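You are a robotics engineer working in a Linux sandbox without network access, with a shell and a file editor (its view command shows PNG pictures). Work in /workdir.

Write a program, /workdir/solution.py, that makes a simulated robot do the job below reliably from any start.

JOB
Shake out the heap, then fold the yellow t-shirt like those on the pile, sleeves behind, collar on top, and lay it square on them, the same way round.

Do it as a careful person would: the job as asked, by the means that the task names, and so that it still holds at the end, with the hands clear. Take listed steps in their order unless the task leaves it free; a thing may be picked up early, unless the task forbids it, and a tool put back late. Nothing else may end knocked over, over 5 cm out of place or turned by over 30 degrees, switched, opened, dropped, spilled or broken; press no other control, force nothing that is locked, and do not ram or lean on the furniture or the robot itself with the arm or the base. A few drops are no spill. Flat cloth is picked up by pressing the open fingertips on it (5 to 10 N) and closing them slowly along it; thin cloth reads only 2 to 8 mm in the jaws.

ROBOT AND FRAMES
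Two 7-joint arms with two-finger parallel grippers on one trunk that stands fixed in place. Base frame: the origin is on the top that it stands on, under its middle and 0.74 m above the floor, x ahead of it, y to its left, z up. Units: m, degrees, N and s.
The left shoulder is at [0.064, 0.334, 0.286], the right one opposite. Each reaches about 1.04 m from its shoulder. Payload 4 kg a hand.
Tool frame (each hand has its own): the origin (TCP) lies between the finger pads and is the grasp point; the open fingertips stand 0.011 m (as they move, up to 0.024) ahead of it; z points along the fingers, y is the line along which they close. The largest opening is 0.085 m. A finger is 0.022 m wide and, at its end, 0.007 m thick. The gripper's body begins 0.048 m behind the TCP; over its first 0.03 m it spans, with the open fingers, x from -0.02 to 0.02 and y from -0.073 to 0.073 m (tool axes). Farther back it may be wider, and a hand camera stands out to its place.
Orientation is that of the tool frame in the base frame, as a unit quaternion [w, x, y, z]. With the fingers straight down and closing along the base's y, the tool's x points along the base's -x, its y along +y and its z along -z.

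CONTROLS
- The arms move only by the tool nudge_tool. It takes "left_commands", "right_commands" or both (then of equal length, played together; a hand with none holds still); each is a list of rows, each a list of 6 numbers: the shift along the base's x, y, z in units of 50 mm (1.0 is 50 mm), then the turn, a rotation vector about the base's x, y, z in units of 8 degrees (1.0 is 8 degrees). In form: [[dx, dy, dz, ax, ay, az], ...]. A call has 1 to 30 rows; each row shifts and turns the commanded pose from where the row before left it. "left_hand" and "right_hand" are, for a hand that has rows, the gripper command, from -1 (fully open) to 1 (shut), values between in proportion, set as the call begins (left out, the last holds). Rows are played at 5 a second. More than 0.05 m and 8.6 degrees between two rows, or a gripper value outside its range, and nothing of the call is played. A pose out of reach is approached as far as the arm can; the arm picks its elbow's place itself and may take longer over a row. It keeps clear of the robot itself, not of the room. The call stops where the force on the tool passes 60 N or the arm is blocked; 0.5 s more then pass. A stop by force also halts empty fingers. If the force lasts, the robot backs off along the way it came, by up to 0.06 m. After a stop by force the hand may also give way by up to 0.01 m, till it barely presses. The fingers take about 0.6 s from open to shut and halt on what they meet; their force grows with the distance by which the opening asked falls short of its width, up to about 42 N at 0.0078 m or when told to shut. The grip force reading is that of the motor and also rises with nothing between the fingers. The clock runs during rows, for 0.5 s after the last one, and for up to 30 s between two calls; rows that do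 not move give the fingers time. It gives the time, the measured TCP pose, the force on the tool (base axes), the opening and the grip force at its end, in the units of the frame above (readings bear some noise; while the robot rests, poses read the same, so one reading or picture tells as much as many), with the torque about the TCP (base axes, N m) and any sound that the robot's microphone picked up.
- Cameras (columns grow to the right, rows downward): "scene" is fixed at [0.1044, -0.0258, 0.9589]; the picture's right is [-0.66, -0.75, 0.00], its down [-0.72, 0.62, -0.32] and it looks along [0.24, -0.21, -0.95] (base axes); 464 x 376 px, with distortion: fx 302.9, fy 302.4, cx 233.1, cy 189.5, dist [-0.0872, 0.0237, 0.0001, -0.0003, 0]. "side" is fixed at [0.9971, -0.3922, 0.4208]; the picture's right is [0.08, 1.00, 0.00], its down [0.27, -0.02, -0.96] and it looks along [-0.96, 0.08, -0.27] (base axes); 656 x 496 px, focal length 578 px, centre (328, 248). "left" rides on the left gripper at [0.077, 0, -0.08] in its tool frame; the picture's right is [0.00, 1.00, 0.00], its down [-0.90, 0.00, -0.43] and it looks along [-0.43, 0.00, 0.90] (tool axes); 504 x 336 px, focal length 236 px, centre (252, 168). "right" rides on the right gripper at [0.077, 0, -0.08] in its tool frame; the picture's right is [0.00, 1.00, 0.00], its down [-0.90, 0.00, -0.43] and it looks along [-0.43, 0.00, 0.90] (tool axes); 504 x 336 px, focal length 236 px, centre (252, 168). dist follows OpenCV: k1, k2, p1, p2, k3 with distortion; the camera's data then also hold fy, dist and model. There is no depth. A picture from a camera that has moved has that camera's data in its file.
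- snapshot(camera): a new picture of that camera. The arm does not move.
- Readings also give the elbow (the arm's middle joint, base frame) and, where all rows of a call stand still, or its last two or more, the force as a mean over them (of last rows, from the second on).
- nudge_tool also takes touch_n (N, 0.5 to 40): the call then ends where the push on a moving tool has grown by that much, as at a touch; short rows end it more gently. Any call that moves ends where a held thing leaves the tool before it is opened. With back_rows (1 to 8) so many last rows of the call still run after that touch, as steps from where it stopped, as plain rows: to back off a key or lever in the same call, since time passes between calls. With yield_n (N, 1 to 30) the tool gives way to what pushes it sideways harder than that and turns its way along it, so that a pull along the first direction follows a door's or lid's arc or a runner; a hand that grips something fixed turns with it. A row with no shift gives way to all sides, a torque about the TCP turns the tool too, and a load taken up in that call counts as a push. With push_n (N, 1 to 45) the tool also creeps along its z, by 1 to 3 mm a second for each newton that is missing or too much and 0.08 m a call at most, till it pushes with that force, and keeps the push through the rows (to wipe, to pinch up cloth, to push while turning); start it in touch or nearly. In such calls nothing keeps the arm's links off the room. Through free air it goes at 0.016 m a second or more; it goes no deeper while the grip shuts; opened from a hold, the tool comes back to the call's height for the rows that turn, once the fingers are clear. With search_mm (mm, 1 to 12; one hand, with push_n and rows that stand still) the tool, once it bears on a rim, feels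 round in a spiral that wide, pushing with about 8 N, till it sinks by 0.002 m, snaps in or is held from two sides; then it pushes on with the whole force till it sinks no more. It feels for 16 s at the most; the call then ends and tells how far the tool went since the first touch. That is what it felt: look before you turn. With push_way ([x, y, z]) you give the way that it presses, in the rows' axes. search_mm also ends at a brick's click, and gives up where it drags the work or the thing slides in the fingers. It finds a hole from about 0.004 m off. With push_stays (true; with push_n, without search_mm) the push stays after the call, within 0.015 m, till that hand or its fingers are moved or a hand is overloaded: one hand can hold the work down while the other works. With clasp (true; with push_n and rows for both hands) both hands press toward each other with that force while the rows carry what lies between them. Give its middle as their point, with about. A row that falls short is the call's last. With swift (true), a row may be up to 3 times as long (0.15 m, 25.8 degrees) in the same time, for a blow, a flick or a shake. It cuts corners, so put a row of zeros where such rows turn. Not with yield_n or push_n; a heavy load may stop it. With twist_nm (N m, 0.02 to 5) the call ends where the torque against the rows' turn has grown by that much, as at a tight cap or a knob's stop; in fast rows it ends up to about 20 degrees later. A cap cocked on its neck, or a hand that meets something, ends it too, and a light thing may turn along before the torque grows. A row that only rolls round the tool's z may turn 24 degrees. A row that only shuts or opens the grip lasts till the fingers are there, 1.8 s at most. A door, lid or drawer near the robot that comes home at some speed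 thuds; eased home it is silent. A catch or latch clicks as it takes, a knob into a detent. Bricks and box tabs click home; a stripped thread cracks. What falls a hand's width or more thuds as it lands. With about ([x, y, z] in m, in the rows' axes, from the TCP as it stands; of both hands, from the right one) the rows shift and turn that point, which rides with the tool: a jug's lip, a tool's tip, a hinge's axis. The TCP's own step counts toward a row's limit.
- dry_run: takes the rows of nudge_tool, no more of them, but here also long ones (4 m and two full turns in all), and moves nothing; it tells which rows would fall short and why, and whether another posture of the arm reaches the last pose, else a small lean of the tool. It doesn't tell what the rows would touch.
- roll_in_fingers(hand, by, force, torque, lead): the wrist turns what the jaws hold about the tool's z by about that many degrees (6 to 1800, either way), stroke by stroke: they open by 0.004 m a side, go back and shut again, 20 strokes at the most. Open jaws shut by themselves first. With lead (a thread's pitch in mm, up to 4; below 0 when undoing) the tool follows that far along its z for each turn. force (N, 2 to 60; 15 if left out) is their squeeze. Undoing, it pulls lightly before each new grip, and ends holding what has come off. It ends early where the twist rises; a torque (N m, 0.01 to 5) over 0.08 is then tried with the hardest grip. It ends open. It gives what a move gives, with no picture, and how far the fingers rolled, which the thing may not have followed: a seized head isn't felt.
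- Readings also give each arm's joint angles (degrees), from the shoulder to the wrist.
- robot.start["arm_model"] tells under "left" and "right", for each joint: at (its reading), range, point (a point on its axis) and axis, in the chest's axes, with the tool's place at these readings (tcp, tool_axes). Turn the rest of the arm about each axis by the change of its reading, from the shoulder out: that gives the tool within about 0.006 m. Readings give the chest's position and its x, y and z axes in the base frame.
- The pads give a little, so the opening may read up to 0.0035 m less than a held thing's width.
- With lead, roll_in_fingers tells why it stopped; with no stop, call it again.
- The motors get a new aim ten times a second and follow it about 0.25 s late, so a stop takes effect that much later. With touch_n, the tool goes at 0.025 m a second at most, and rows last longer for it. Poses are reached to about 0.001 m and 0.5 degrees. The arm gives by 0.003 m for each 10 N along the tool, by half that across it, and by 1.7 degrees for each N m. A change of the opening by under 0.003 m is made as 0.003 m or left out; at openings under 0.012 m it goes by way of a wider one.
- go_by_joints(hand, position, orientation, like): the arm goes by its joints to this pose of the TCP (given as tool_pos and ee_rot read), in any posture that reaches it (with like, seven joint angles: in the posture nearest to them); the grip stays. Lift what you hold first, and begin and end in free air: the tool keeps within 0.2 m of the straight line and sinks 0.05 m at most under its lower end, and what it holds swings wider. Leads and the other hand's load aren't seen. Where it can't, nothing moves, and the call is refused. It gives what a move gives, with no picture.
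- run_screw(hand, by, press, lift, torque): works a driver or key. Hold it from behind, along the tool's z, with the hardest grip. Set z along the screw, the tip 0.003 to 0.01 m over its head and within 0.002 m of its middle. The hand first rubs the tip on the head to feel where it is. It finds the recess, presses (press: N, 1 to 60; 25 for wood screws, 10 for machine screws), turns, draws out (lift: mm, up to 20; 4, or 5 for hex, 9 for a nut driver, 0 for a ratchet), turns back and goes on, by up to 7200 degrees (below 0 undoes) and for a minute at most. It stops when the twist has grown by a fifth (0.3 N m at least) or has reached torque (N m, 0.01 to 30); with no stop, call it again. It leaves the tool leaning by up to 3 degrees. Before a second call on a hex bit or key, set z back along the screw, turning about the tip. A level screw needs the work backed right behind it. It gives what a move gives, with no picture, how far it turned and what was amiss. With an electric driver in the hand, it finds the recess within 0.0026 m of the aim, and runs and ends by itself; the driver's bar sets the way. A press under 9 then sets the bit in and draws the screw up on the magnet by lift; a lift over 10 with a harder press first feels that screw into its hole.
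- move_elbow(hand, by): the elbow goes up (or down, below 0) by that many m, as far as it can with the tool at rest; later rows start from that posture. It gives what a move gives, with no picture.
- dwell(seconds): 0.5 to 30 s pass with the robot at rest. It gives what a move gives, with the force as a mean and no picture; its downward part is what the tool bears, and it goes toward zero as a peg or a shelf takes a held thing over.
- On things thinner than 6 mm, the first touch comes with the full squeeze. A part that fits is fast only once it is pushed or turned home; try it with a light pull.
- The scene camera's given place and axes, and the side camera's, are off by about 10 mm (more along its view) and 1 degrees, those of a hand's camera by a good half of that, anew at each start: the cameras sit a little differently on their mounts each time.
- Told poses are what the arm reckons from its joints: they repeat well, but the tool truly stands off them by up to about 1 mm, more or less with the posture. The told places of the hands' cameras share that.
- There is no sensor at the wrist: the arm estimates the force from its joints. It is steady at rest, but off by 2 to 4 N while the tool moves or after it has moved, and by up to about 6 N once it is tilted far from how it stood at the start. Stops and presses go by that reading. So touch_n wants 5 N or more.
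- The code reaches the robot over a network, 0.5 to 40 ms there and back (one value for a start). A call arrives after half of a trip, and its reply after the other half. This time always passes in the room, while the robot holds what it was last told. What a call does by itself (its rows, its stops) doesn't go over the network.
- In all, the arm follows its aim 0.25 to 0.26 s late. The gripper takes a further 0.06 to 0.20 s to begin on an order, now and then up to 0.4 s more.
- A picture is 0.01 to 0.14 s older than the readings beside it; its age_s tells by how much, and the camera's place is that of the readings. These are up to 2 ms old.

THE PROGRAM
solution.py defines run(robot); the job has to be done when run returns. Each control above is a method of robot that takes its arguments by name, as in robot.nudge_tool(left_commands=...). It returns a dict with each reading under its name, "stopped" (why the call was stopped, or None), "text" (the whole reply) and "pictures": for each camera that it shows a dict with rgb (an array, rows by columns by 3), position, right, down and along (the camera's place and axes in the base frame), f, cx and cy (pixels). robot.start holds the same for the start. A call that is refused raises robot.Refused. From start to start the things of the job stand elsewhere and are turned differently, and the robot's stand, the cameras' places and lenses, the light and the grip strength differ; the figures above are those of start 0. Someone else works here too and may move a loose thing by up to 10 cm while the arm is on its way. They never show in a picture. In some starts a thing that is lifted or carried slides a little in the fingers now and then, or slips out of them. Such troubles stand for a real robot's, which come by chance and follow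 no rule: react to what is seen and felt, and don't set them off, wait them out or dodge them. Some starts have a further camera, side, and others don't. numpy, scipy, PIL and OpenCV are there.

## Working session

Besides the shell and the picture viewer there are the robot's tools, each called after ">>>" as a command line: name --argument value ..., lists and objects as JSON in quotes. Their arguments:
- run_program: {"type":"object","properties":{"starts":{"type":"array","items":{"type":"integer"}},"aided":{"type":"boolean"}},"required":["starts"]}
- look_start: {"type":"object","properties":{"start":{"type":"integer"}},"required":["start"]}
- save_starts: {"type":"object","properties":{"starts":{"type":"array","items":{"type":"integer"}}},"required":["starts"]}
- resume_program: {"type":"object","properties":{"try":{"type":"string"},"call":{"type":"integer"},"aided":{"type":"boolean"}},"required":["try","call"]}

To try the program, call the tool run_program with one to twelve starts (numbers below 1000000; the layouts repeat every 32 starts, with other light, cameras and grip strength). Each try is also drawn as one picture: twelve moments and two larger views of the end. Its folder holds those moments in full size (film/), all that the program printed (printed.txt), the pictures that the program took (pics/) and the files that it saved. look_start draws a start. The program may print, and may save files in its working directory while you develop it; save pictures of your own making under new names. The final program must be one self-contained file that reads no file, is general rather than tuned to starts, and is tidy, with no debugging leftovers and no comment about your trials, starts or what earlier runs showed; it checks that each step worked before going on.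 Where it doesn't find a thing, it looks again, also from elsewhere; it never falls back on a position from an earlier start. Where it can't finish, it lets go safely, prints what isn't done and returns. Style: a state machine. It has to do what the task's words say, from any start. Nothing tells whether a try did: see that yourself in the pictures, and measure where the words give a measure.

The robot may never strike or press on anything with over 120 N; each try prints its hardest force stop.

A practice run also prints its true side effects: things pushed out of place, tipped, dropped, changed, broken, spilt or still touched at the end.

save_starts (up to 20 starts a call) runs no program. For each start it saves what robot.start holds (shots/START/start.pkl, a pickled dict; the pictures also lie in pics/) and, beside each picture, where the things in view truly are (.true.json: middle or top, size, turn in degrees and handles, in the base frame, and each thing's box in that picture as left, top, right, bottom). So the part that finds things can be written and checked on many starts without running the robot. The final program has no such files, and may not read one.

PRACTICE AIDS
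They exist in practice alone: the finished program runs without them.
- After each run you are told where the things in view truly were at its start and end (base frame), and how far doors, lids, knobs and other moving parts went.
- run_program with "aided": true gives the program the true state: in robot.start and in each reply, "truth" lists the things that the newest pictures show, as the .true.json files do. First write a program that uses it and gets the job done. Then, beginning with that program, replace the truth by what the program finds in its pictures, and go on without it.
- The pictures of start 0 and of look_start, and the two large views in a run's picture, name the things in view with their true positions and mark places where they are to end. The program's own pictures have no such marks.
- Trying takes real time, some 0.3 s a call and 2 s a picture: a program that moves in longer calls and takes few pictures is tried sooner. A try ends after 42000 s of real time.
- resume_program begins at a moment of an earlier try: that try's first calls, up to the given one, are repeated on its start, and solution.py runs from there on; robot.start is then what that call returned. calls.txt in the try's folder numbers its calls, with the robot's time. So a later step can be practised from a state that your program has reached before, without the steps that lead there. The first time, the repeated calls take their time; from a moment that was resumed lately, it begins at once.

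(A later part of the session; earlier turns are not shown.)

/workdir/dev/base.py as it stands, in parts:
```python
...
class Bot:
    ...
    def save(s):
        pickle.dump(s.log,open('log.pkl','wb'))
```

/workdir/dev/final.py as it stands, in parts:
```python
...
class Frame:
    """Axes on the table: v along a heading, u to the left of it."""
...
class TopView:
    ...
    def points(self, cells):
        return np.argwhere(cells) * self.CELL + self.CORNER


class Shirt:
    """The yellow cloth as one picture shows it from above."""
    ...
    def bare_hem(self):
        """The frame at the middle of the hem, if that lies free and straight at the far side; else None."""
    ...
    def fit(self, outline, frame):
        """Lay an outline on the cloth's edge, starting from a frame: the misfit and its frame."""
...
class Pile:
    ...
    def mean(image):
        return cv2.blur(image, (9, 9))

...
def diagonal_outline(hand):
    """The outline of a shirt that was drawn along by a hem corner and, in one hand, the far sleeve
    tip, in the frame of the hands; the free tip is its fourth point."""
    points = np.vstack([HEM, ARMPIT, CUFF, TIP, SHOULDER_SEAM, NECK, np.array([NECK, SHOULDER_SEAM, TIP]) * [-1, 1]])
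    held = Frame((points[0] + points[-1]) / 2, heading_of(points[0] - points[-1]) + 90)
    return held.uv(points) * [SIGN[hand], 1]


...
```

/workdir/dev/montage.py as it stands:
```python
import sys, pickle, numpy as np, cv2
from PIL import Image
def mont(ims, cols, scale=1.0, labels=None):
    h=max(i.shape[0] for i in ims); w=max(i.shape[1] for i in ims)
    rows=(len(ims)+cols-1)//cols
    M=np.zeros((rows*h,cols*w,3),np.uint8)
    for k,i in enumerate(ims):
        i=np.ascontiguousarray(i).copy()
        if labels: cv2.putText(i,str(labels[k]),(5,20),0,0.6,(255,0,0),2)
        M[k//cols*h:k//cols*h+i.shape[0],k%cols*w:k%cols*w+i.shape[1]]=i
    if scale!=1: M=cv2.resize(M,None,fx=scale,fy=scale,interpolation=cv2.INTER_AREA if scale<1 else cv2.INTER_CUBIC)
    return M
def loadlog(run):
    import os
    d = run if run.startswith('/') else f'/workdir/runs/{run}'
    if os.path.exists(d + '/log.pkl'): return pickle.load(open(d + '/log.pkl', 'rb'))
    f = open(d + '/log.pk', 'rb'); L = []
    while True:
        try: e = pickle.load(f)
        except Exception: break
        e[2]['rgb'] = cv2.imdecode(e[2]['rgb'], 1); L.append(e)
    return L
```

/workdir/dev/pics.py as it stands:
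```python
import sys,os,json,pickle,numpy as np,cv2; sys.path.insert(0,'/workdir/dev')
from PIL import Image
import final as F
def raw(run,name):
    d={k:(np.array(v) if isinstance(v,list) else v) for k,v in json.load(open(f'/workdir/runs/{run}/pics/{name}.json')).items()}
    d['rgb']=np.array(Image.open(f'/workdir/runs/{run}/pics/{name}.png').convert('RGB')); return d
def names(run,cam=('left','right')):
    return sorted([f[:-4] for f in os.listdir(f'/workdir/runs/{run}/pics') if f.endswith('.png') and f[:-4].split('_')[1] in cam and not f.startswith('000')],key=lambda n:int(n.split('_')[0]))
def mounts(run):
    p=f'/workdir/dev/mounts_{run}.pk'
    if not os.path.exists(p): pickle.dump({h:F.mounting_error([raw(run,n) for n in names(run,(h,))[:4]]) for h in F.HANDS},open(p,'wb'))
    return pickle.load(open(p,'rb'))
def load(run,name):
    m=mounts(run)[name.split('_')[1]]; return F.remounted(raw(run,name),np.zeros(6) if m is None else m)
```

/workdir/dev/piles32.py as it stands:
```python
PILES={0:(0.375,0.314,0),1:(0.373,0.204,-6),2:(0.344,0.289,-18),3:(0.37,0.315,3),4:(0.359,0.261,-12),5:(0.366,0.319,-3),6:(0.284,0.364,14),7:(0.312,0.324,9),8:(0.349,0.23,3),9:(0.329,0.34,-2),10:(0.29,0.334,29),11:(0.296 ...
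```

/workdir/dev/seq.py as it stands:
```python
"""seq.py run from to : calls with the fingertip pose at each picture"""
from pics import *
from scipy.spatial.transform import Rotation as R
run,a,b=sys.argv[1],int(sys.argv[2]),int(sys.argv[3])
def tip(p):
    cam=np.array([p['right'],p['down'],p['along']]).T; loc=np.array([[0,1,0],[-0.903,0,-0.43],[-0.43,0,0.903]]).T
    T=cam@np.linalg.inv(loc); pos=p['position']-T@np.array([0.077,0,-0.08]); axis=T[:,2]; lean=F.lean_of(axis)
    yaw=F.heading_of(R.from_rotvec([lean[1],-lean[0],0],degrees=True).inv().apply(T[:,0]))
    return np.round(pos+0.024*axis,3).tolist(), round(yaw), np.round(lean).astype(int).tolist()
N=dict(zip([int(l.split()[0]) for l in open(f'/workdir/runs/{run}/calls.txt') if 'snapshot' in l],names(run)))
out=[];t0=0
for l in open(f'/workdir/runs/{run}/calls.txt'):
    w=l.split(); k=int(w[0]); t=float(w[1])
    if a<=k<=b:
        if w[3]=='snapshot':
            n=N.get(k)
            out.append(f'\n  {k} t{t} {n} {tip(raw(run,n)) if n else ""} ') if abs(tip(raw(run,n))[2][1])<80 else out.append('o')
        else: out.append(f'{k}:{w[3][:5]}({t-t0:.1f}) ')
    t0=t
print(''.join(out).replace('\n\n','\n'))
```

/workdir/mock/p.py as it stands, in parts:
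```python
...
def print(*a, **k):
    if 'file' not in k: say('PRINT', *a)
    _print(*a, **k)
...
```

>>> run_program --starts '[192,195,198,202,203,204,206,208,211,213,218,222]' --aided false

```text
start 192: the program ran to its end; ended at 257 s after 165 calls; force stops 0; side effects: none; picture: runs/041_start192/film.png
truly, at the start (base frame, m): yellow t-shirt middle [0.324, -0.142, 0.035], its own corners (two of the hem, then the upper outer ends) [[0.243, -0.138, 0.002], [0.319, -0.119, 0.001], [0.341, -0.24, 0.001], [0.263, -0.069, 0.003]], the middle of its top edge [0.415, -0.195, 0.002], 17% lying open; blue plug middle [0.345, -0.614, 0.006], turned 90.0 degrees; red plug middle [0.307, -0.626, 0.006], turned 90.0 degrees; yellow plug middle [0.269, -0.614, 0.006], turned 90.0 degrees; brown plug middle [0.231, -0.626, 0.006], turned 90.0 degrees; green plug middle [0.193, -0.602, 0.006], turned 90.0 degrees
truly, at the end (base frame, m): yellow t-shirt middle [0.381, 0.314, 0.058], its own corners (two of the hem, then the upper outer ends) [[0.312, 0.303, 0.043], [0.31, 0.354, 0.043], [0.36, 0.373, 0.056], [0.38, 0.253, 0.06]], the middle of its top edge [0.273, 0.308, 0.043], 27% lying open; folded blue t-shirt middle [0.375, 0.314, 0.031], turned 90.0 degrees; folded green t-shirt middle [0.367, 0.311, 0.01], turned 87.0 degrees
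The shirt lies folded on the pile.

start 195: the program ran to its end; ended at 280 s after 171 calls; force stops 0; side effects: none; picture: runs/041_start195/film.png
truly, at the start (base frame, m): yellow t-shirt middle [0.305, -0.14, 0.037], its own corners (two of the hem, then the upper outer ends) [[0.293, -0.072, 0.002], [0.323, -0.117, 0.002], [0.315, -0.25, 0.001], [0.242, -0.126, 0.005]], the middle of its top edge [0.298, -0.174, 0.058], 16% lying open; blue plug middle [0.345, -0.614, 0.006], turned 90.0 degrees; red plug middle [0.307, -0.626, 0.006], turned 90.0 degrees; yellow plug middle [0.269, -0.614, 0.006], turned 90.0 degrees; brown plug middle [0.231, -0.626, 0.006], turned 90.0 degrees; green plug middle [0.193, -0.602, 0.006], turned 90.0 degrees
truly, at the end (base frame, m): yellow t-shirt middle [0.381, 0.312, 0.056], its own corners (two of the hem, then the upper outer ends) [[0.289, 0.292, 0.047], [0.305, 0.41, 0.043], [0.401, 0.327, 0.046], [0.345, 0.258, 0.059]], the middle of its top edge [0.263, 0.308, 0.043], 29% lying open; folded blue t-shirt middle [0.37, 0.315, 0.031], turned 93.0 degrees; folded green t-shirt middle [0.36, 0.308, 0.01], turned 90.0 degrees
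The shirt lies folded on the pile.

start 198: the program ran to its end; ended at 249 s after 149 calls; force stops 0; side effects: none; picture: runs/041_start198/film.png
truly, at the start (base frame, m): yellow t-shirt middle [0.305, -0.14, 0.037], its own corners (two of the hem, then the upper outer ends) [[0.293, -0.072, 0.002], [0.323, -0.117, 0.002], [0.315, -0.25, 0.001], [0.242, -0.126, 0.005]], the middle of its top edge [0.298, -0.174, 0.058], 16% lying open; blue plug middle [0.345, -0.614, 0.006], turned 90.0 degrees; red plug middle [0.307, -0.626, 0.006], turned 90.0 degrees; yellow plug middle [0.269, -0.614, 0.006], turned 90.0 degrees; brown plug middle [0.231, -0.626, 0.006], turned 90.0 degrees; green plug middle [0.193, -0.602, 0.006], turned 90.0 degrees
truly, at the end (base frame, m): yellow t-shirt middle [0.291, 0.361, 0.057], its own corners (two of the hem, then the upper outer ends) [[0.208, 0.312, 0.043], [0.212, 0.409, 0.043], [0.288, 0.372, 0.076], [0.254, 0.297, 0.061]], the middle of its top edge [0.174, 0.348, 0.043], 28% lying open; folded blue t-shirt middle [0.284, 0.364, 0.031], turned 104.0 degrees; folded green t-shirt middle [0.273, 0.351, 0.01], turned 101.0 degrees
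The shirt lies folded on the pile.

start 202: the program ran to its end; ended at 351 s after 222 calls; force stops 0; side effects: none; picture: runs/041_start202/film.png
truly, at the start (base frame, m): yellow t-shirt middle [0.306, -0.162, 0.035], its own corners (two of the hem, then the upper outer ends) [[0.387, -0.167, 0.002], [0.311, -0.185, 0.001], [0.289, -0.064, 0.001], [0.367, -0.235, 0.003]], the middle of its top edge [0.215, -0.109, 0.002], 17% lying open; blue plug middle [0.345, -0.614, 0.006], turned 90.0 degrees; red plug middle [0.307, -0.626, 0.006], turned 90.0 degrees; yellow plug middle [0.269, -0.614, 0.006], turned 90.0 degrees; brown plug middle [0.231, -0.626, 0.006], turned 90.0 degrees
truly, at the end (base frame, m): yellow t-shirt middle [0.299, 0.337, 0.057], its own corners (two of the hem, then the upper outer ends) [[0.248, 0.283, 0.044], [0.212, 0.317, 0.044], [0.233, 0.408, 0.042], [0.319, 0.267, 0.06]], the middle of its top edge [0.195, 0.29, 0.043], 27% lying open; folded blue t-shirt middle [0.29, 0.334, 0.031], turned 119.0 degrees; folded green t-shirt middle [0.284, 0.326, 0.01], turned 116.0 degrees
LAY_OUT: the laid shirt shows no known outline.
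The shirt lies folded on the pile.

start 203: the program ran to its end; ended at 262 s after 163 calls; force stops 0; side effects: none; picture: runs/041_start203/film.png
truly, at the start (base frame, m): yellow t-shirt middle [0.324, -0.142, 0.035], its own corners (two of the hem, then the upper outer ends) [[0.243, -0.138, 0.002], [0.319, -0.119, 0.001], [0.341, -0.24, 0.001], [0.263, -0.069, 0.003]], the middle of its top edge [0.415, -0.195, 0.002], 17% lying open; blue plug middle [0.345, -0.614, 0.006], turned 90.0 degrees; red plug middle [0.307, -0.626, 0.006], turned 90.0 degrees; yellow plug middle [0.269, -0.614, 0.006], turned 90.0 degrees; brown plug middle [0.231, -0.626, 0.006], turned 90.0 degrees; green plug middle [0.193, -0.602, 0.006], turned 90.0 degrees; folded blue t-shirt middle [0.296, 0.205, 0.031], turned 97.0 degrees
truly, at the end (base frame, m): yellow t-shirt middle [0.293, 0.208, 0.058], its own corners (two of the hem, then the upper outer ends) [[0.221, 0.15, 0.043], [0.23, 0.247, 0.043], [0.273, 0.263, 0.065], [0.282, 0.142, 0.07]], the middle of its top edge [0.175, 0.2, 0.043], 26% lying open; folded blue t-shirt middle [0.296, 0.205, 0.031], turned 97.0 degrees; folded green t-shirt middle [0.284, 0.195, 0.01], turned 95.0 degrees
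The shirt lies folded on the pile.

start 204: the program ran to its end; ended at 930 s after 595 calls; force stops 0; side effects: none; picture: runs/041_start204/film.png
truly, at the start (base frame, m): yellow t-shirt middle [0.324, -0.142, 0.035], its own corners (two of the hem, then the upper outer ends) [[0.243, -0.138, 0.002], [0.319, -0.119, 0.001], [0.341, -0.24, 0.001], [0.263, -0.069, 0.003]], the middle of its top edge [0.415, -0.195, 0.002], 17% lying open; blue plug middle [0.345, -0.614, 0.006], turned 90.0 degrees; red plug middle [0.307, -0.626, 0.006], turned 90.0 degrees; yellow plug middle [0.269, -0.614, 0.006], turned 90.0 degrees; brown plug middle [0.231, -0.626, 0.006], turned 90.0 degrees; green plug middle [0.193, -0.602, 0.006], turned 90.0 degrees
truly, at the end (base frame, m): yellow t-shirt middle [0.397, 0.219, 0.057], its own corners (two of the hem, then the upper outer ends) [[0.312, 0.168, 0.043], [0.336, 0.249, 0.043], [0.38, 0.302, 0.05], [0.381, 0.17, 0.061]], the middle of its top edge [0.285, 0.221, 0.044], 27% lying open; folded blue t-shirt middle [0.39, 0.222, 0.031], turned 97.0 degrees; folded green t-shirt middle [0.378, 0.213, 0.01], turned 94.0 degrees
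LAY_OUT: the laid shirt shows no known outline.
LAY_OUT: the laid shirt shows no known outline.
LAY_OUT: the laid shirt shows no known outline.
DRAPE: the shirt does not lie flat.
INSPECT: its edges are off those of the pile.
The shirt lies folded on the pile.

start 206: the program ran to its end; ended at 314 s after 186 calls; force stops 0; side effects: none; picture: runs/041_start206/film.png
truly, at the start (base frame, m): yellow t-shirt middle [0.324, -0.142, 0.035], its own corners (two of the hem, then the upper outer ends) [[0.243, -0.138, 0.002], [0.319, -0.119, 0.001], [0.341, -0.24, 0.001], [0.263, -0.069, 0.003]], the middle of its top edge [0.415, -0.195, 0.002], 17% lying open; blue plug middle [0.345, -0.614, 0.006], turned 90.0 degrees; red plug middle [0.307, -0.626, 0.006], turned 90.0 degrees; yellow plug middle [0.269, -0.614, 0.006], turned 90.0 degrees; brown plug middle [0.231, -0.626, 0.006], turned 90.0 degrees; green plug middle [0.193, -0.602, 0.006], turned 90.0 degrees
truly, at the end (base frame, m): yellow t-shirt middle [0.341, 0.306, 0.057], its own corners (two of the hem, then the upper outer ends) [[0.249, 0.314, 0.043], [0.295, 0.379, 0.043], [0.356, 0.399, 0.052], [0.31, 0.242, 0.051]], the middle of its top edge [0.231, 0.34, 0.043], 27% lying open; folded blue t-shirt middle [0.332, 0.31, 0.031], turned 70.0 degrees; folded green t-shirt middle [0.322, 0.308, 0.01], turned 67.0 degrees
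FOLD_HALF: a hand did not get where it was sent.
RECOVER: a hand did not get where it was sent.
The shirt lies folded on the pile.

start 208: the program ran to its end; ended at 359 s after 216 calls; force stops 0; side effects: none; picture: runs/041_start208/film.png
truly, at the start (base frame, m): yellow t-shirt middle [0.325, -0.164, 0.037], its own corners (two of the hem, then the upper outer ends) [[0.337, -0.232, 0.002], [0.307, -0.188, 0.002], [0.315, -0.054, 0.001], [0.388, -0.178, 0.005]], the middle of its top edge [0.331, -0.13, 0.058], 16% lying open; blue plug middle [0.345, -0.614, 0.006], turned 90.0 degrees; red plug middle [0.307, -0.626, 0.006], turned 90.0 degrees; yellow plug middle [0.269, -0.614, 0.006], turned 90.0 degrees; brown plug middle [0.231, -0.626, 0.006], turned 90.0 degrees; green plug middle [0.193, -0.602, 0.006], turned 90.0 degrees
truly, at the end (base frame, m): yellow t-shirt middle [0.302, 0.269, 0.056], its own corners (two of the hem, then the upper outer ends) [[0.211, 0.256, 0.043], [0.219, 0.348, 0.047], [0.288, 0.36, 0.052], [0.281, 0.223, 0.05]], the middle of its top edge [0.186, 0.281, 0.043], 28% lying open; folded blue t-shirt middle [0.298, 0.267, 0.031], turned 76.0 degrees; folded green t-shirt middle [0.288, 0.268, 0.01], turned 73.0 degrees
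LAY_OUT: the laid shirt shows no known outline.
The shirt lies folded on the pile.

start 211: the program ran to its end; ended at 1969 s after 1285 calls; force stops 0; side effects: none; picture: runs/041_start211/film.png
truly, at the start (base frame, m): yellow t-shirt middle [0.305, -0.14, 0.037], its own corners (two of the hem, then the upper outer ends) [[0.293, -0.072, 0.002], [0.323, -0.117, 0.002], [0.315, -0.25, 0.001], [0.242, -0.126, 0.005]], the middle of its top edge [0.298, -0.174, 0.058], 16% lying open; blue plug middle [0.345, -0.614, 0.006], turned 90.0 degrees; red plug middle [0.307, -0.626, 0.006], turned 90.0 degrees; yellow plug middle [0.269, -0.614, 0.006], turned 90.0 degrees; brown plug middle [0.231, -0.626, 0.006], turned 90.0 degrees; green plug middle [0.193, -0.602, 0.006], turned 90.0 degrees; folded blue t-shirt middle [0.307, 0.212, 0.031], turned 80.0 degrees
truly, at the end (base frame, m): yellow t-shirt middle [0.306, 0.215, 0.056], its own corners (two of the hem, then the upper outer ends) [[0.218, 0.205, 0.045], [0.223, 0.269, 0.043], [0.28, 0.281, 0.052], [0.281, 0.164, 0.05]], the middle of its top edge [0.192, 0.222, 0.047], 27% lying open; folded blue t-shirt middle [0.307, 0.212, 0.031], turned 80.0 degrees; folded green t-shirt middle [0.297, 0.216, 0.01], turned 77.0 degrees
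INSPECT: something sticks out at a side.
LAY_OUT: the laid shirt shows no known outline.
LAY_OUT: the laid shirt shows no known outline.
INSPECT: its edges are off those of the pile.
LAY_OUT: the laid shirt shows no known outline.
LAY_OUT: the laid shirt shows no known outline.
LAY_OUT: the laid shirt shows no known outline.
LAY_OUT: the laid shirt shows no known outline.
LAY_OUT: the laid shirt shows no known outline.
LAY_OUT: the laid shirt shows no known outline.
LAY_OUT: the laid shirt shows no known outline.
LAY_OUT: the laid shirt shows no known outline.
LAY_OUT: the laid shirt shows no known outline.
LAY_OUT: the laid shirt shows no known outline.
The shirt lies folded on the pile.

start 213: the program ran to its end; ended at 257 s after 149 calls; force stops 0; side effects: none; picture: runs/041_start213/film.png
truly, at the start (base frame, m): yellow t-shirt middle [0.305, -0.14, 0.037], its own corners (two of the hem, then the upper outer ends) [[0.293, -0.072, 0.002], [0.323, -0.117, 0.002], [0.315, -0.25, 0.001], [0.242, -0.126, 0.005]], the middle of its top edge [0.298, -0.174, 0.058], 16% lying open; blue plug middle [0.345, -0.614, 0.006], turned 90.0 degrees; red plug middle [0.307, -0.626, 0.006], turned 90.0 degrees; yellow plug middle [0.269, -0.614, 0.006], turned 90.0 degrees; brown plug middle [0.231, -0.626, 0.006], turned 90.0 degrees; green plug middle [0.193, -0.602, 0.006], turned 90.0 degrees
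truly, at the end (base frame, m): yellow t-shirt middle [0.274, 0.267, 0.058], its own corners (two of the hem, then the upper outer ends) [[0.194, 0.234, 0.043], [0.205, 0.308, 0.043], [0.263, 0.262, 0.057], [0.263, 0.224, 0.064]], the middle of its top edge [0.161, 0.269, 0.042], 27% lying open; folded blue t-shirt middle [0.28, 0.27, 0.031], turned 91.0 degrees; folded green t-shirt middle [0.271, 0.266, 0.01], turned 88.0 degrees
The shirt lies folded on the pile.

start 218: the program ran to its end; ended at 256 s after 147 calls; force stops 0; side effects: none; picture: runs/041_start218/film.png
truly, at the start (base frame, m): yellow t-shirt middle [0.306, -0.162, 0.035], its own corners (two of the hem, then the upper outer ends) [[0.387, -0.167, 0.002], [0.311, -0.185, 0.001], [0.289, -0.064, 0.001], [0.367, -0.235, 0.003]], the middle of its top edge [0.215, -0.109, 0.002], 17% lying open; blue plug middle [0.345, -0.614, 0.006], turned 90.0 degrees; red plug middle [0.307, -0.626, 0.006], turned 90.0 degrees; yellow plug middle [0.269, -0.614, 0.006], turned 90.0 degrees; brown plug middle [0.231, -0.626, 0.006], turned 90.0 degrees; green plug middle [0.193, -0.602, 0.006], turned 90.0 degrees
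truly, at the end (base frame, m): yellow t-shirt middle [0.33, 0.314, 0.056], its own corners (two of the hem, then the upper outer ends) [[0.228, 0.288, 0.044], [0.251, 0.378, 0.043], [0.337, 0.328, 0.048], [0.309, 0.26, 0.051]], the middle of its top edge [0.21, 0.334, 0.043], 28% lying open; folded blue t-shirt middle [0.324, 0.311, 0.031], turned 82.0 degrees; folded green t-shirt middle [0.315, 0.315, 0.01], turned 80.0 degrees
The shirt lies folded on the pile.

start 222: the program ran to its end; ended at 715 s after 449 calls; force stops 0; side effects: none; picture: runs/041_start222/film.png
truly, at the start (base frame, m): yellow t-shirt middle [0.325, -0.164, 0.037], its own corners (two of the hem, then the upper outer ends) [[0.337, -0.232, 0.002], [0.307, -0.188, 0.002], [0.315, -0.054, 0.001], [0.388, -0.178, 0.005]], the middle of its top edge [0.331, -0.13, 0.058], 16% lying open; blue plug middle [0.345, -0.614, 0.006], turned 90.0 degrees; red plug middle [0.307, -0.626, 0.006], turned 90.0 degrees; yellow plug middle [0.269, -0.614, 0.006], turned 90.0 degrees; brown plug middle [0.231, -0.626, 0.006], turned 90.0 degrees; green plug middle [0.193, -0.602, 0.006], turned 90.0 degrees
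truly, at the end (base frame, m): yellow t-shirt middle [0.362, 0.328, 0.055], its own corners (two of the hem, then the upper outer ends) [[0.275, 0.264, 0.047], [0.25, 0.38, 0.049], [0.312, 0.39, 0.052], [0.374, 0.267, 0.049]], the middle of its top edge [0.245, 0.296, 0.043], 29% lying open; folded blue t-shirt middle [0.353, 0.326, 0.031], turned 103.0 degrees; folded green t-shirt middle [0.343, 0.313, 0.01], turned 100.0 degrees
LAY_OUT: the laid shirt shows no known outline.
LAY_OUT: the laid shirt shows no known outline.
INSPECT: the front with the collar is not on top.
The shirt lies folded on the pile.
```

```bash
cd /workdir/dev; python3 endp.py $(cd ../runs; ls -d 041_*)
```

```text
041_start192 196_left near,far,right,left [ 0.009 -0.007 -0.003  0.004] size [0.222 0.228] turn 0.0
041_start195 204_left near,far,right,left [ 0.007 -0.    -0.006  0.009] size [0.23  0.236] turn -0.9
041_start198 180_left near,far,right,left [ 0.002 -0.001 -0.004 -0.001] size [0.218 0.241] turn -0.3
041_start202 259_left near,far,right,left [ 0.012 -0.002  0.002  0.002] size [0.215 0.23 ] turn -0.6
041_start203 194_left near,far,right,left [-0.003 -0.017  0.009  0.006] size [0.213 0.228] turn 2.2
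041_start204 649_left near,far,right,left [ 0.007 -0.007 -0.009  0.004] size [0.228 0.229] turn -1.1
041_start206 221_left near,far,right,left [ 0.012 -0.003 -0.005  0.003] size [0.223 0.229] turn -1.0
041_start208 254_left near,far,right,left [ 0.006 -0.003 -0.008  0.005] size [0.223 0.237] turn -4.1
041_start211 1354_left near,far,right,left [ 0.002 -0.011 -0.003  0.005] size [0.223 0.231] turn 0.4
041_start213 178_left near,far,right,left [-0.003 -0.023 -0.     0.004] size [0.219 0.224] turn 0.3
041_start218 178_left near,far,right,left [ 0.002 -0.001  0.001  0.007] size [0.222 0.241] turn 1.0
041_start222 497_left near,far,right,left [ 0.005  0.003 -0.004  0.004] size [0.224 0.243] turn 1.2
```

View /workdir/view/a.png

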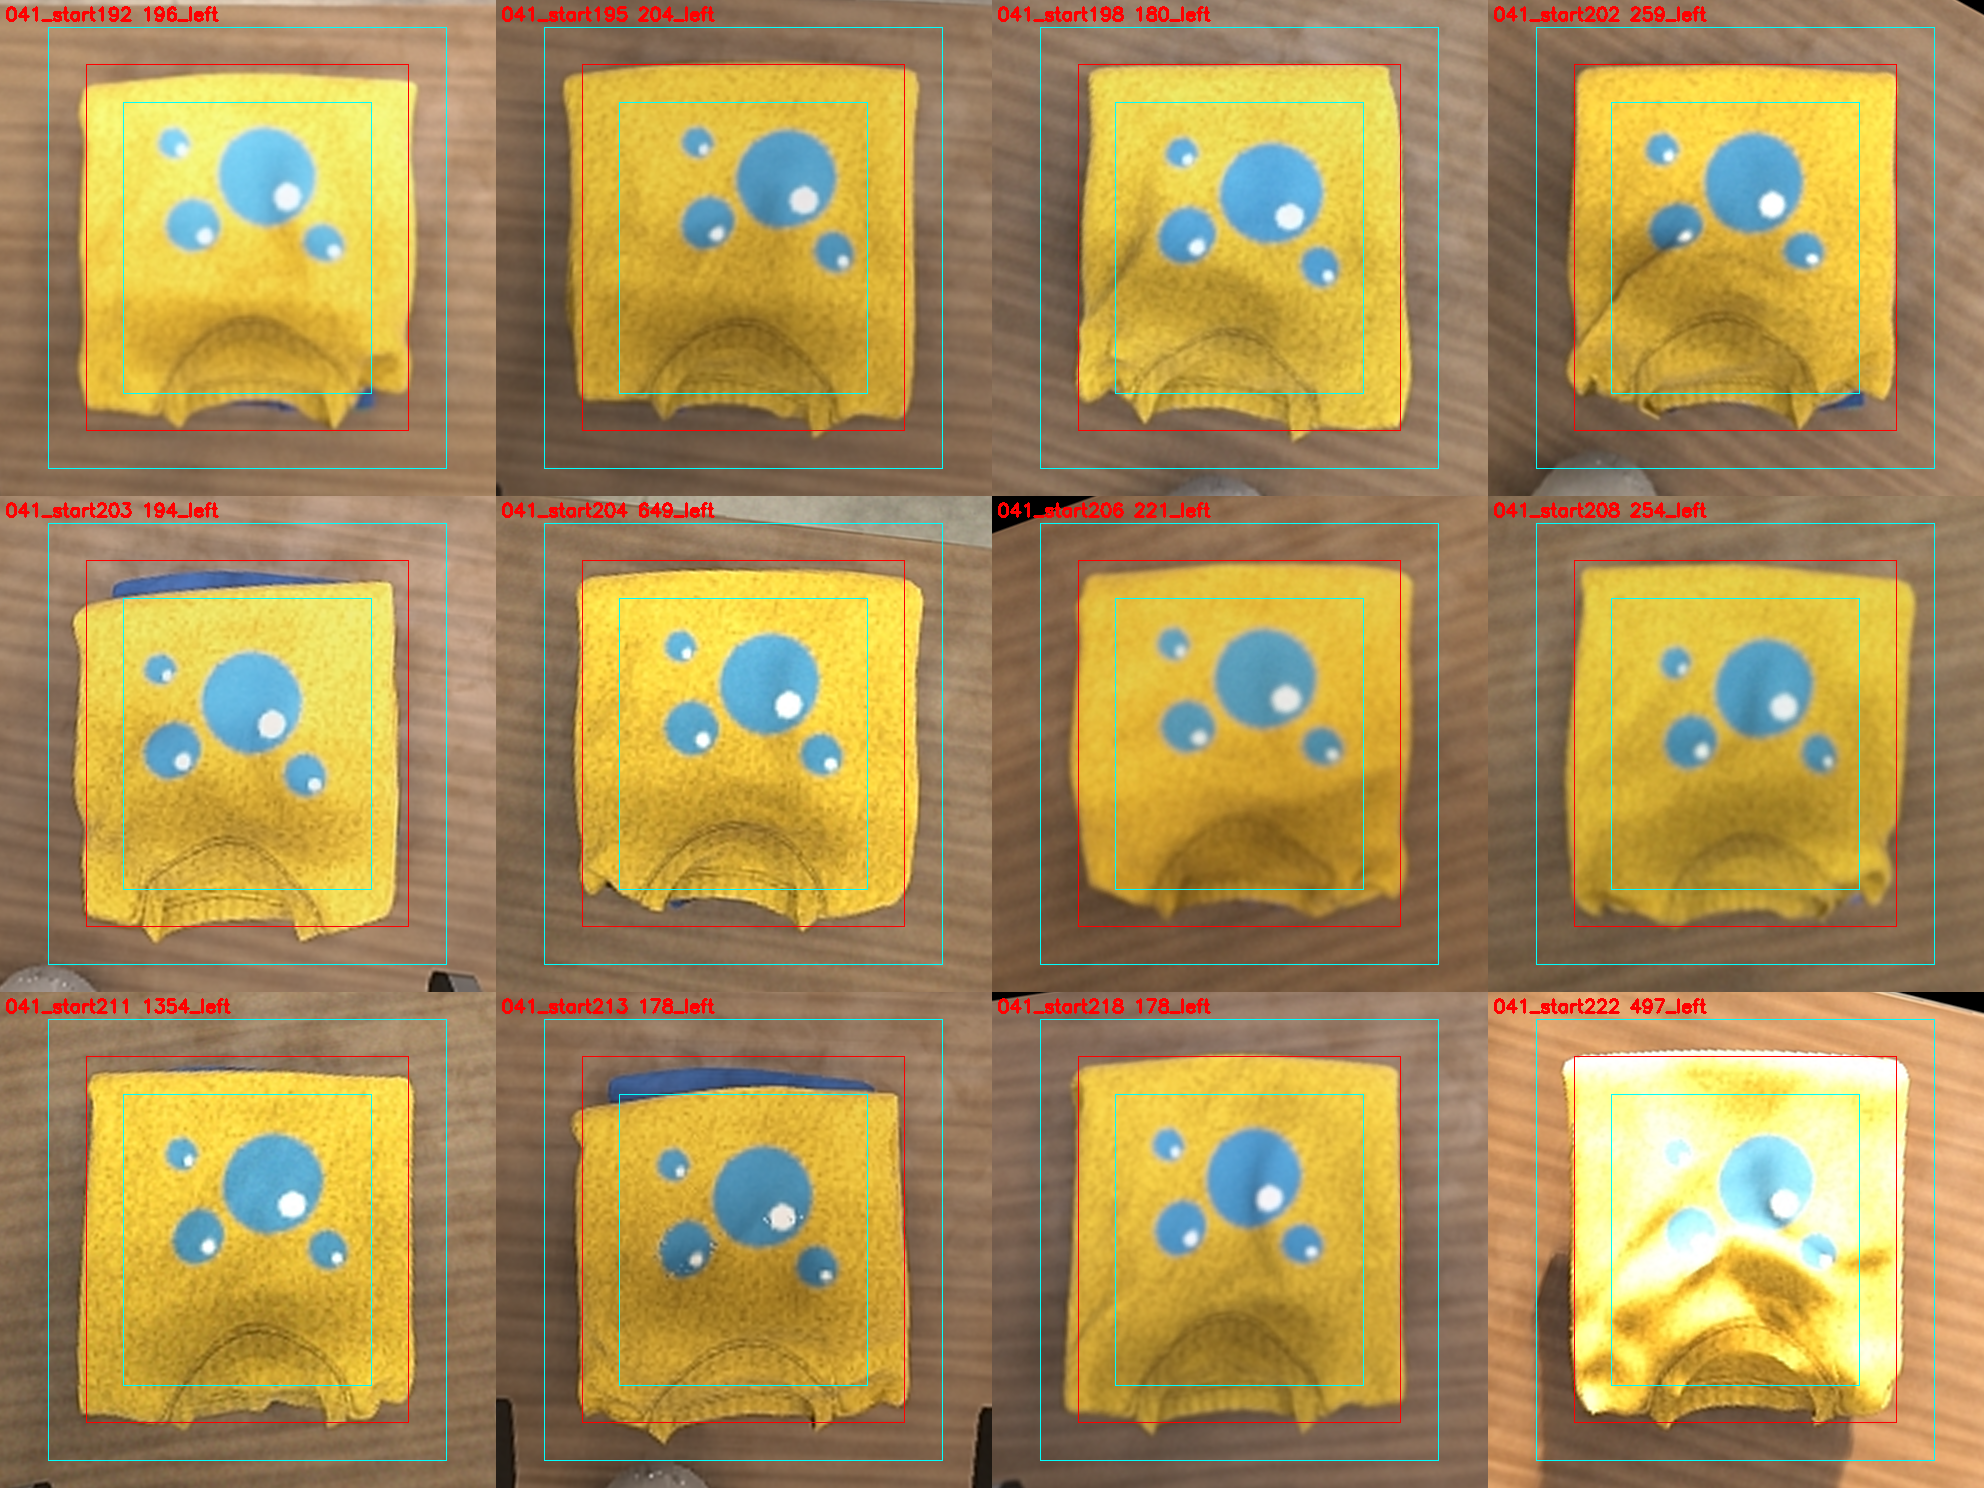

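```bash
cd /workdir/dev; cat > lay.py <<'E'
"""lay.py runs... : the pictures taken after each LAY_OUT, with the fits"""
from pics import *
from montage import mont
from scipy.spatial.transform import Rotation as R
def tip(p):
    cam=np.array([p['right'],p['down'],p['along']]).T; loc=np.array([[0,1,0],[-0.903,0,-0.43],[-0.43,0,0.903]]).T
    T=cam@np.linalg.inv(loc); pos=p['position']-T@np.array([0.077,0,-0.08]); return pos+0.024*T[:,2]
ims=[];lab=[]
for run in sys.argv[1:]:
    N=names(run)
    for i,n in enumerate(N):
        if not n.endswith('right') or i<10: continue
        p=raw(run,n)
        if np.linalg.norm(tip(p)-(0.38,-0.13,0.445))<0.01 and abs(raw(run,N[i-1])['along'][2])<0.7:
            p=load(run,n); s=F.Shirt(p)
            f=[s.fit(F.diagonal_outline(h),F.Frame((0.215,-0.1),0))[0] for h in F.HANDS]
            ims.append(p['rgb'][:230,70:400]); lab.append(f'{run[-3:]} {n[:-6]} {min(f)*1000:.0f} {"hem" if s.bare_hem() else ""} A{s.area:.3f}')
Image.fromarray(mont(ims,6,0.97,lab)).save('/workdir/view/a.png'); print(len(ims))
E
python3 lay.py 041_start211 041_start204 041_start222 041_start202 041_start208 039_start177
```

```text
35
```

View /workdir/view/a.png

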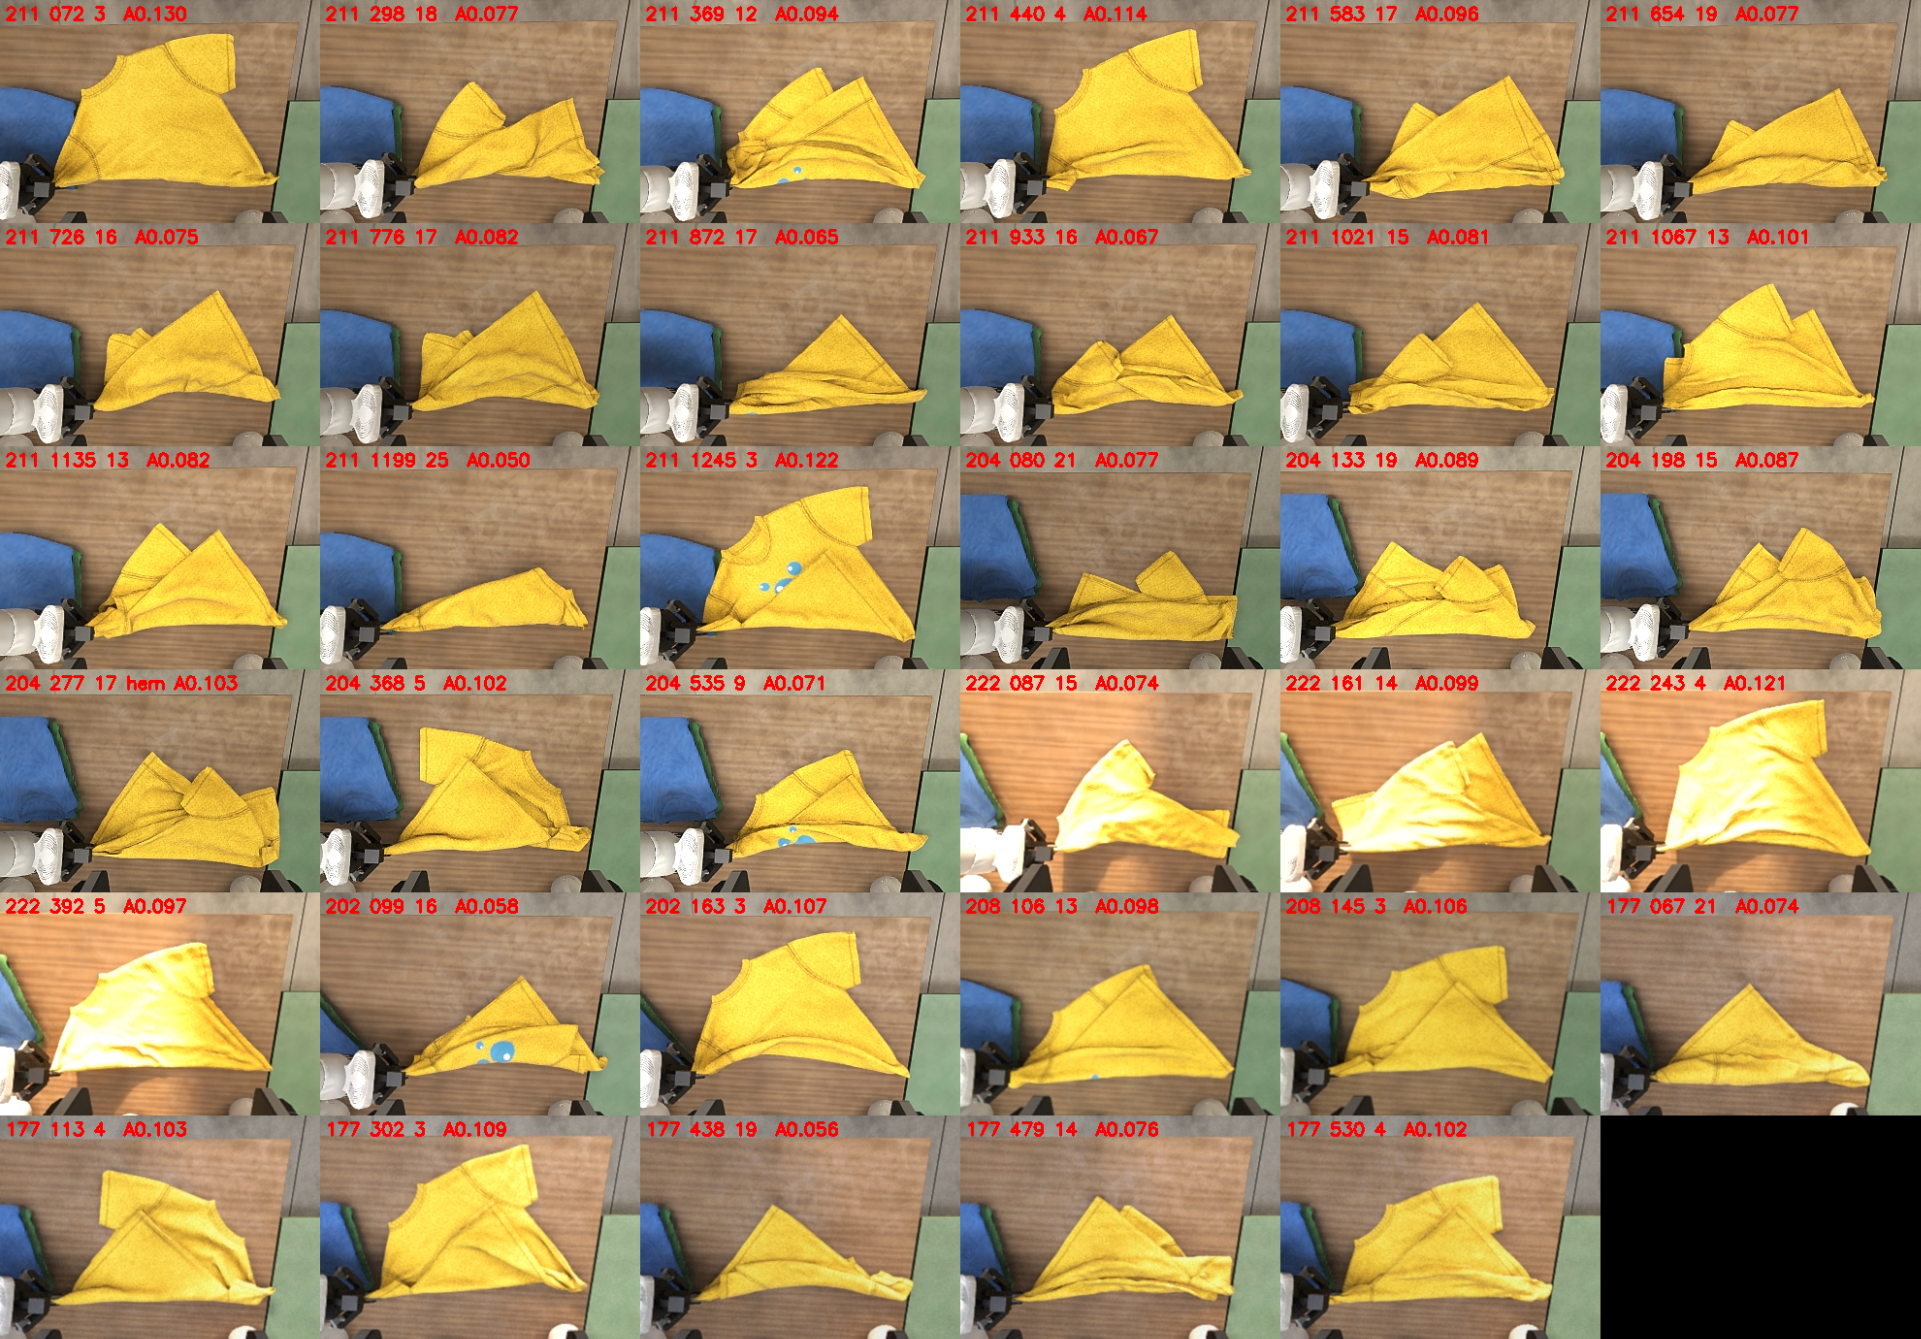

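```bash
cd /workdir/dev; cat > rej.py <<'E'
from pics import *
from montage import mont
ims=[];lab=[]
for run in sys.argv[1:]:
    N=names(run); last=-99
    for i,n in enumerate(N):
        if not n.endswith('left') or i<10: continue
        p=load(run,n)
        if p['along'][2]<-0.9 and p['position'][2]>0.38 and p['position'][1]>0.15 and abs(p['right'][1])>0.9:
            s=F.Shirt(p,0.049)
            if 0.02<s.area<0.07 and s.points[:,1].mean()>0.12:
                ims.append(p['rgb'][:230,90:420]); lab.append(f'{run[-3:]} {n} blue {len(s.bluish)*4e-6/F.PRINT_AREA:.2f}')
Image.fromarray(mont(ims,5,1.1,lab)).save('/workdir/view/a.png'); print(len(ims))
E
python3 rej.py 041_start211 041_start204 041_start222 041_start206; python3 seq.py 041_start206 150 186; ls ../runs/041_start206/film; tail -32 ../runs/041_start206/calls.txt | cut -c1-160 | tr '\n' ';'
```

```text
13

  150 t252.3 181_right ([0.45, 0.179, 0.278], 69, [5, 24]) 151:nudge(2.9) 152:nudge(0.8) 153:dwell(1.5) 
  154 t257.5 185_right ([0.249, 0.255, 0.516], 69, [7, 30]) 155:nudge(3.7) 
  156 t261.3 187_right ([0.435, 0.185, 0.283], 69, [5, 24]) 157:nudge(3.7) 158:nudge(0.7) 159:dwell(1.5) 
  160 t267.3 192_right ([0.262, 0.251, 0.519], 69, [7, 30]) 161:nudge(3.1) 
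  162 t270.5 194_right ([0.45, 0.179, 0.284], 69, [5, 24]) 163:move_(2.9) 164:nudge(2.9) 165:nudge(1.2) 166:nudge(1.7) 167:nudge(0.7) 168:dwell(1.5) 169:nudge(0.8) 170:nudge(0.8) 171:dwell(1.5) 172:nudge(0.9) 173:nudge(0.8) 174:go_by(4.2) 175:nudge(0.7) 176:nudge(0.7) 177:go_by(4.4) 178:nudge(1.3) 179:nudge(1.2) 180:nudge(2.8) 181:move_(1.2) 182:go_by(8.9) 183:nudge(1.7) 
  184 t313.3 219_left ([0.313, 0.311, 0.336], 0, [11, 0]) 185:nudge(1.0) 
  186 t314.3 221_left ([0.312, 0.31, 0.335], 0, [11, 0]) 
00_0s.png
01_23s.png
02_52s.png
03_69s.png
04_85s.png
05_104s.png
06_132s.png
07_156s.png
08_186s.png
09_226s.png
10_280s.png
11_314s.png
155 261.2 s nudge_tool;156 261.3 s snapshot;157 265.0 s nudge_tool;158 265.7 s nudge_tool;159 267.2 s dwell;160 267.3 s snapshot;161 270.4 s nudge_tool;162 270.5 s snapshot;163 273.4 s move_elbow;164 276.3 s nudge_tool;165 277.5 s nudge_tool;166 279.2 s nudge_tool;167 279.9 s nudge_tool;168 281.4 s dwell;169 282.2 s nudge_tool;170 283.0 s nudge_tool;171 284.5 s dwell;172 285.4 s nudge_tool;173 286.2 s nudge_tool;174 290.4 s go_by_joints;175 291.1 s nudge_tool;176 291.8 s nudge_tool;177 296.2 s go_by_joints;178 297.5 s nudge_tool;179 298.7 s nudge_tool;180 301.5 s nudge_tool;181 302.7 s move_elbow;182 311.6 s go_by_joints;183 313.3 s nudge_tool;184 313.3 s snapshot;185 314.3 s nudge_tool;186 314.3 s snapshot;
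```

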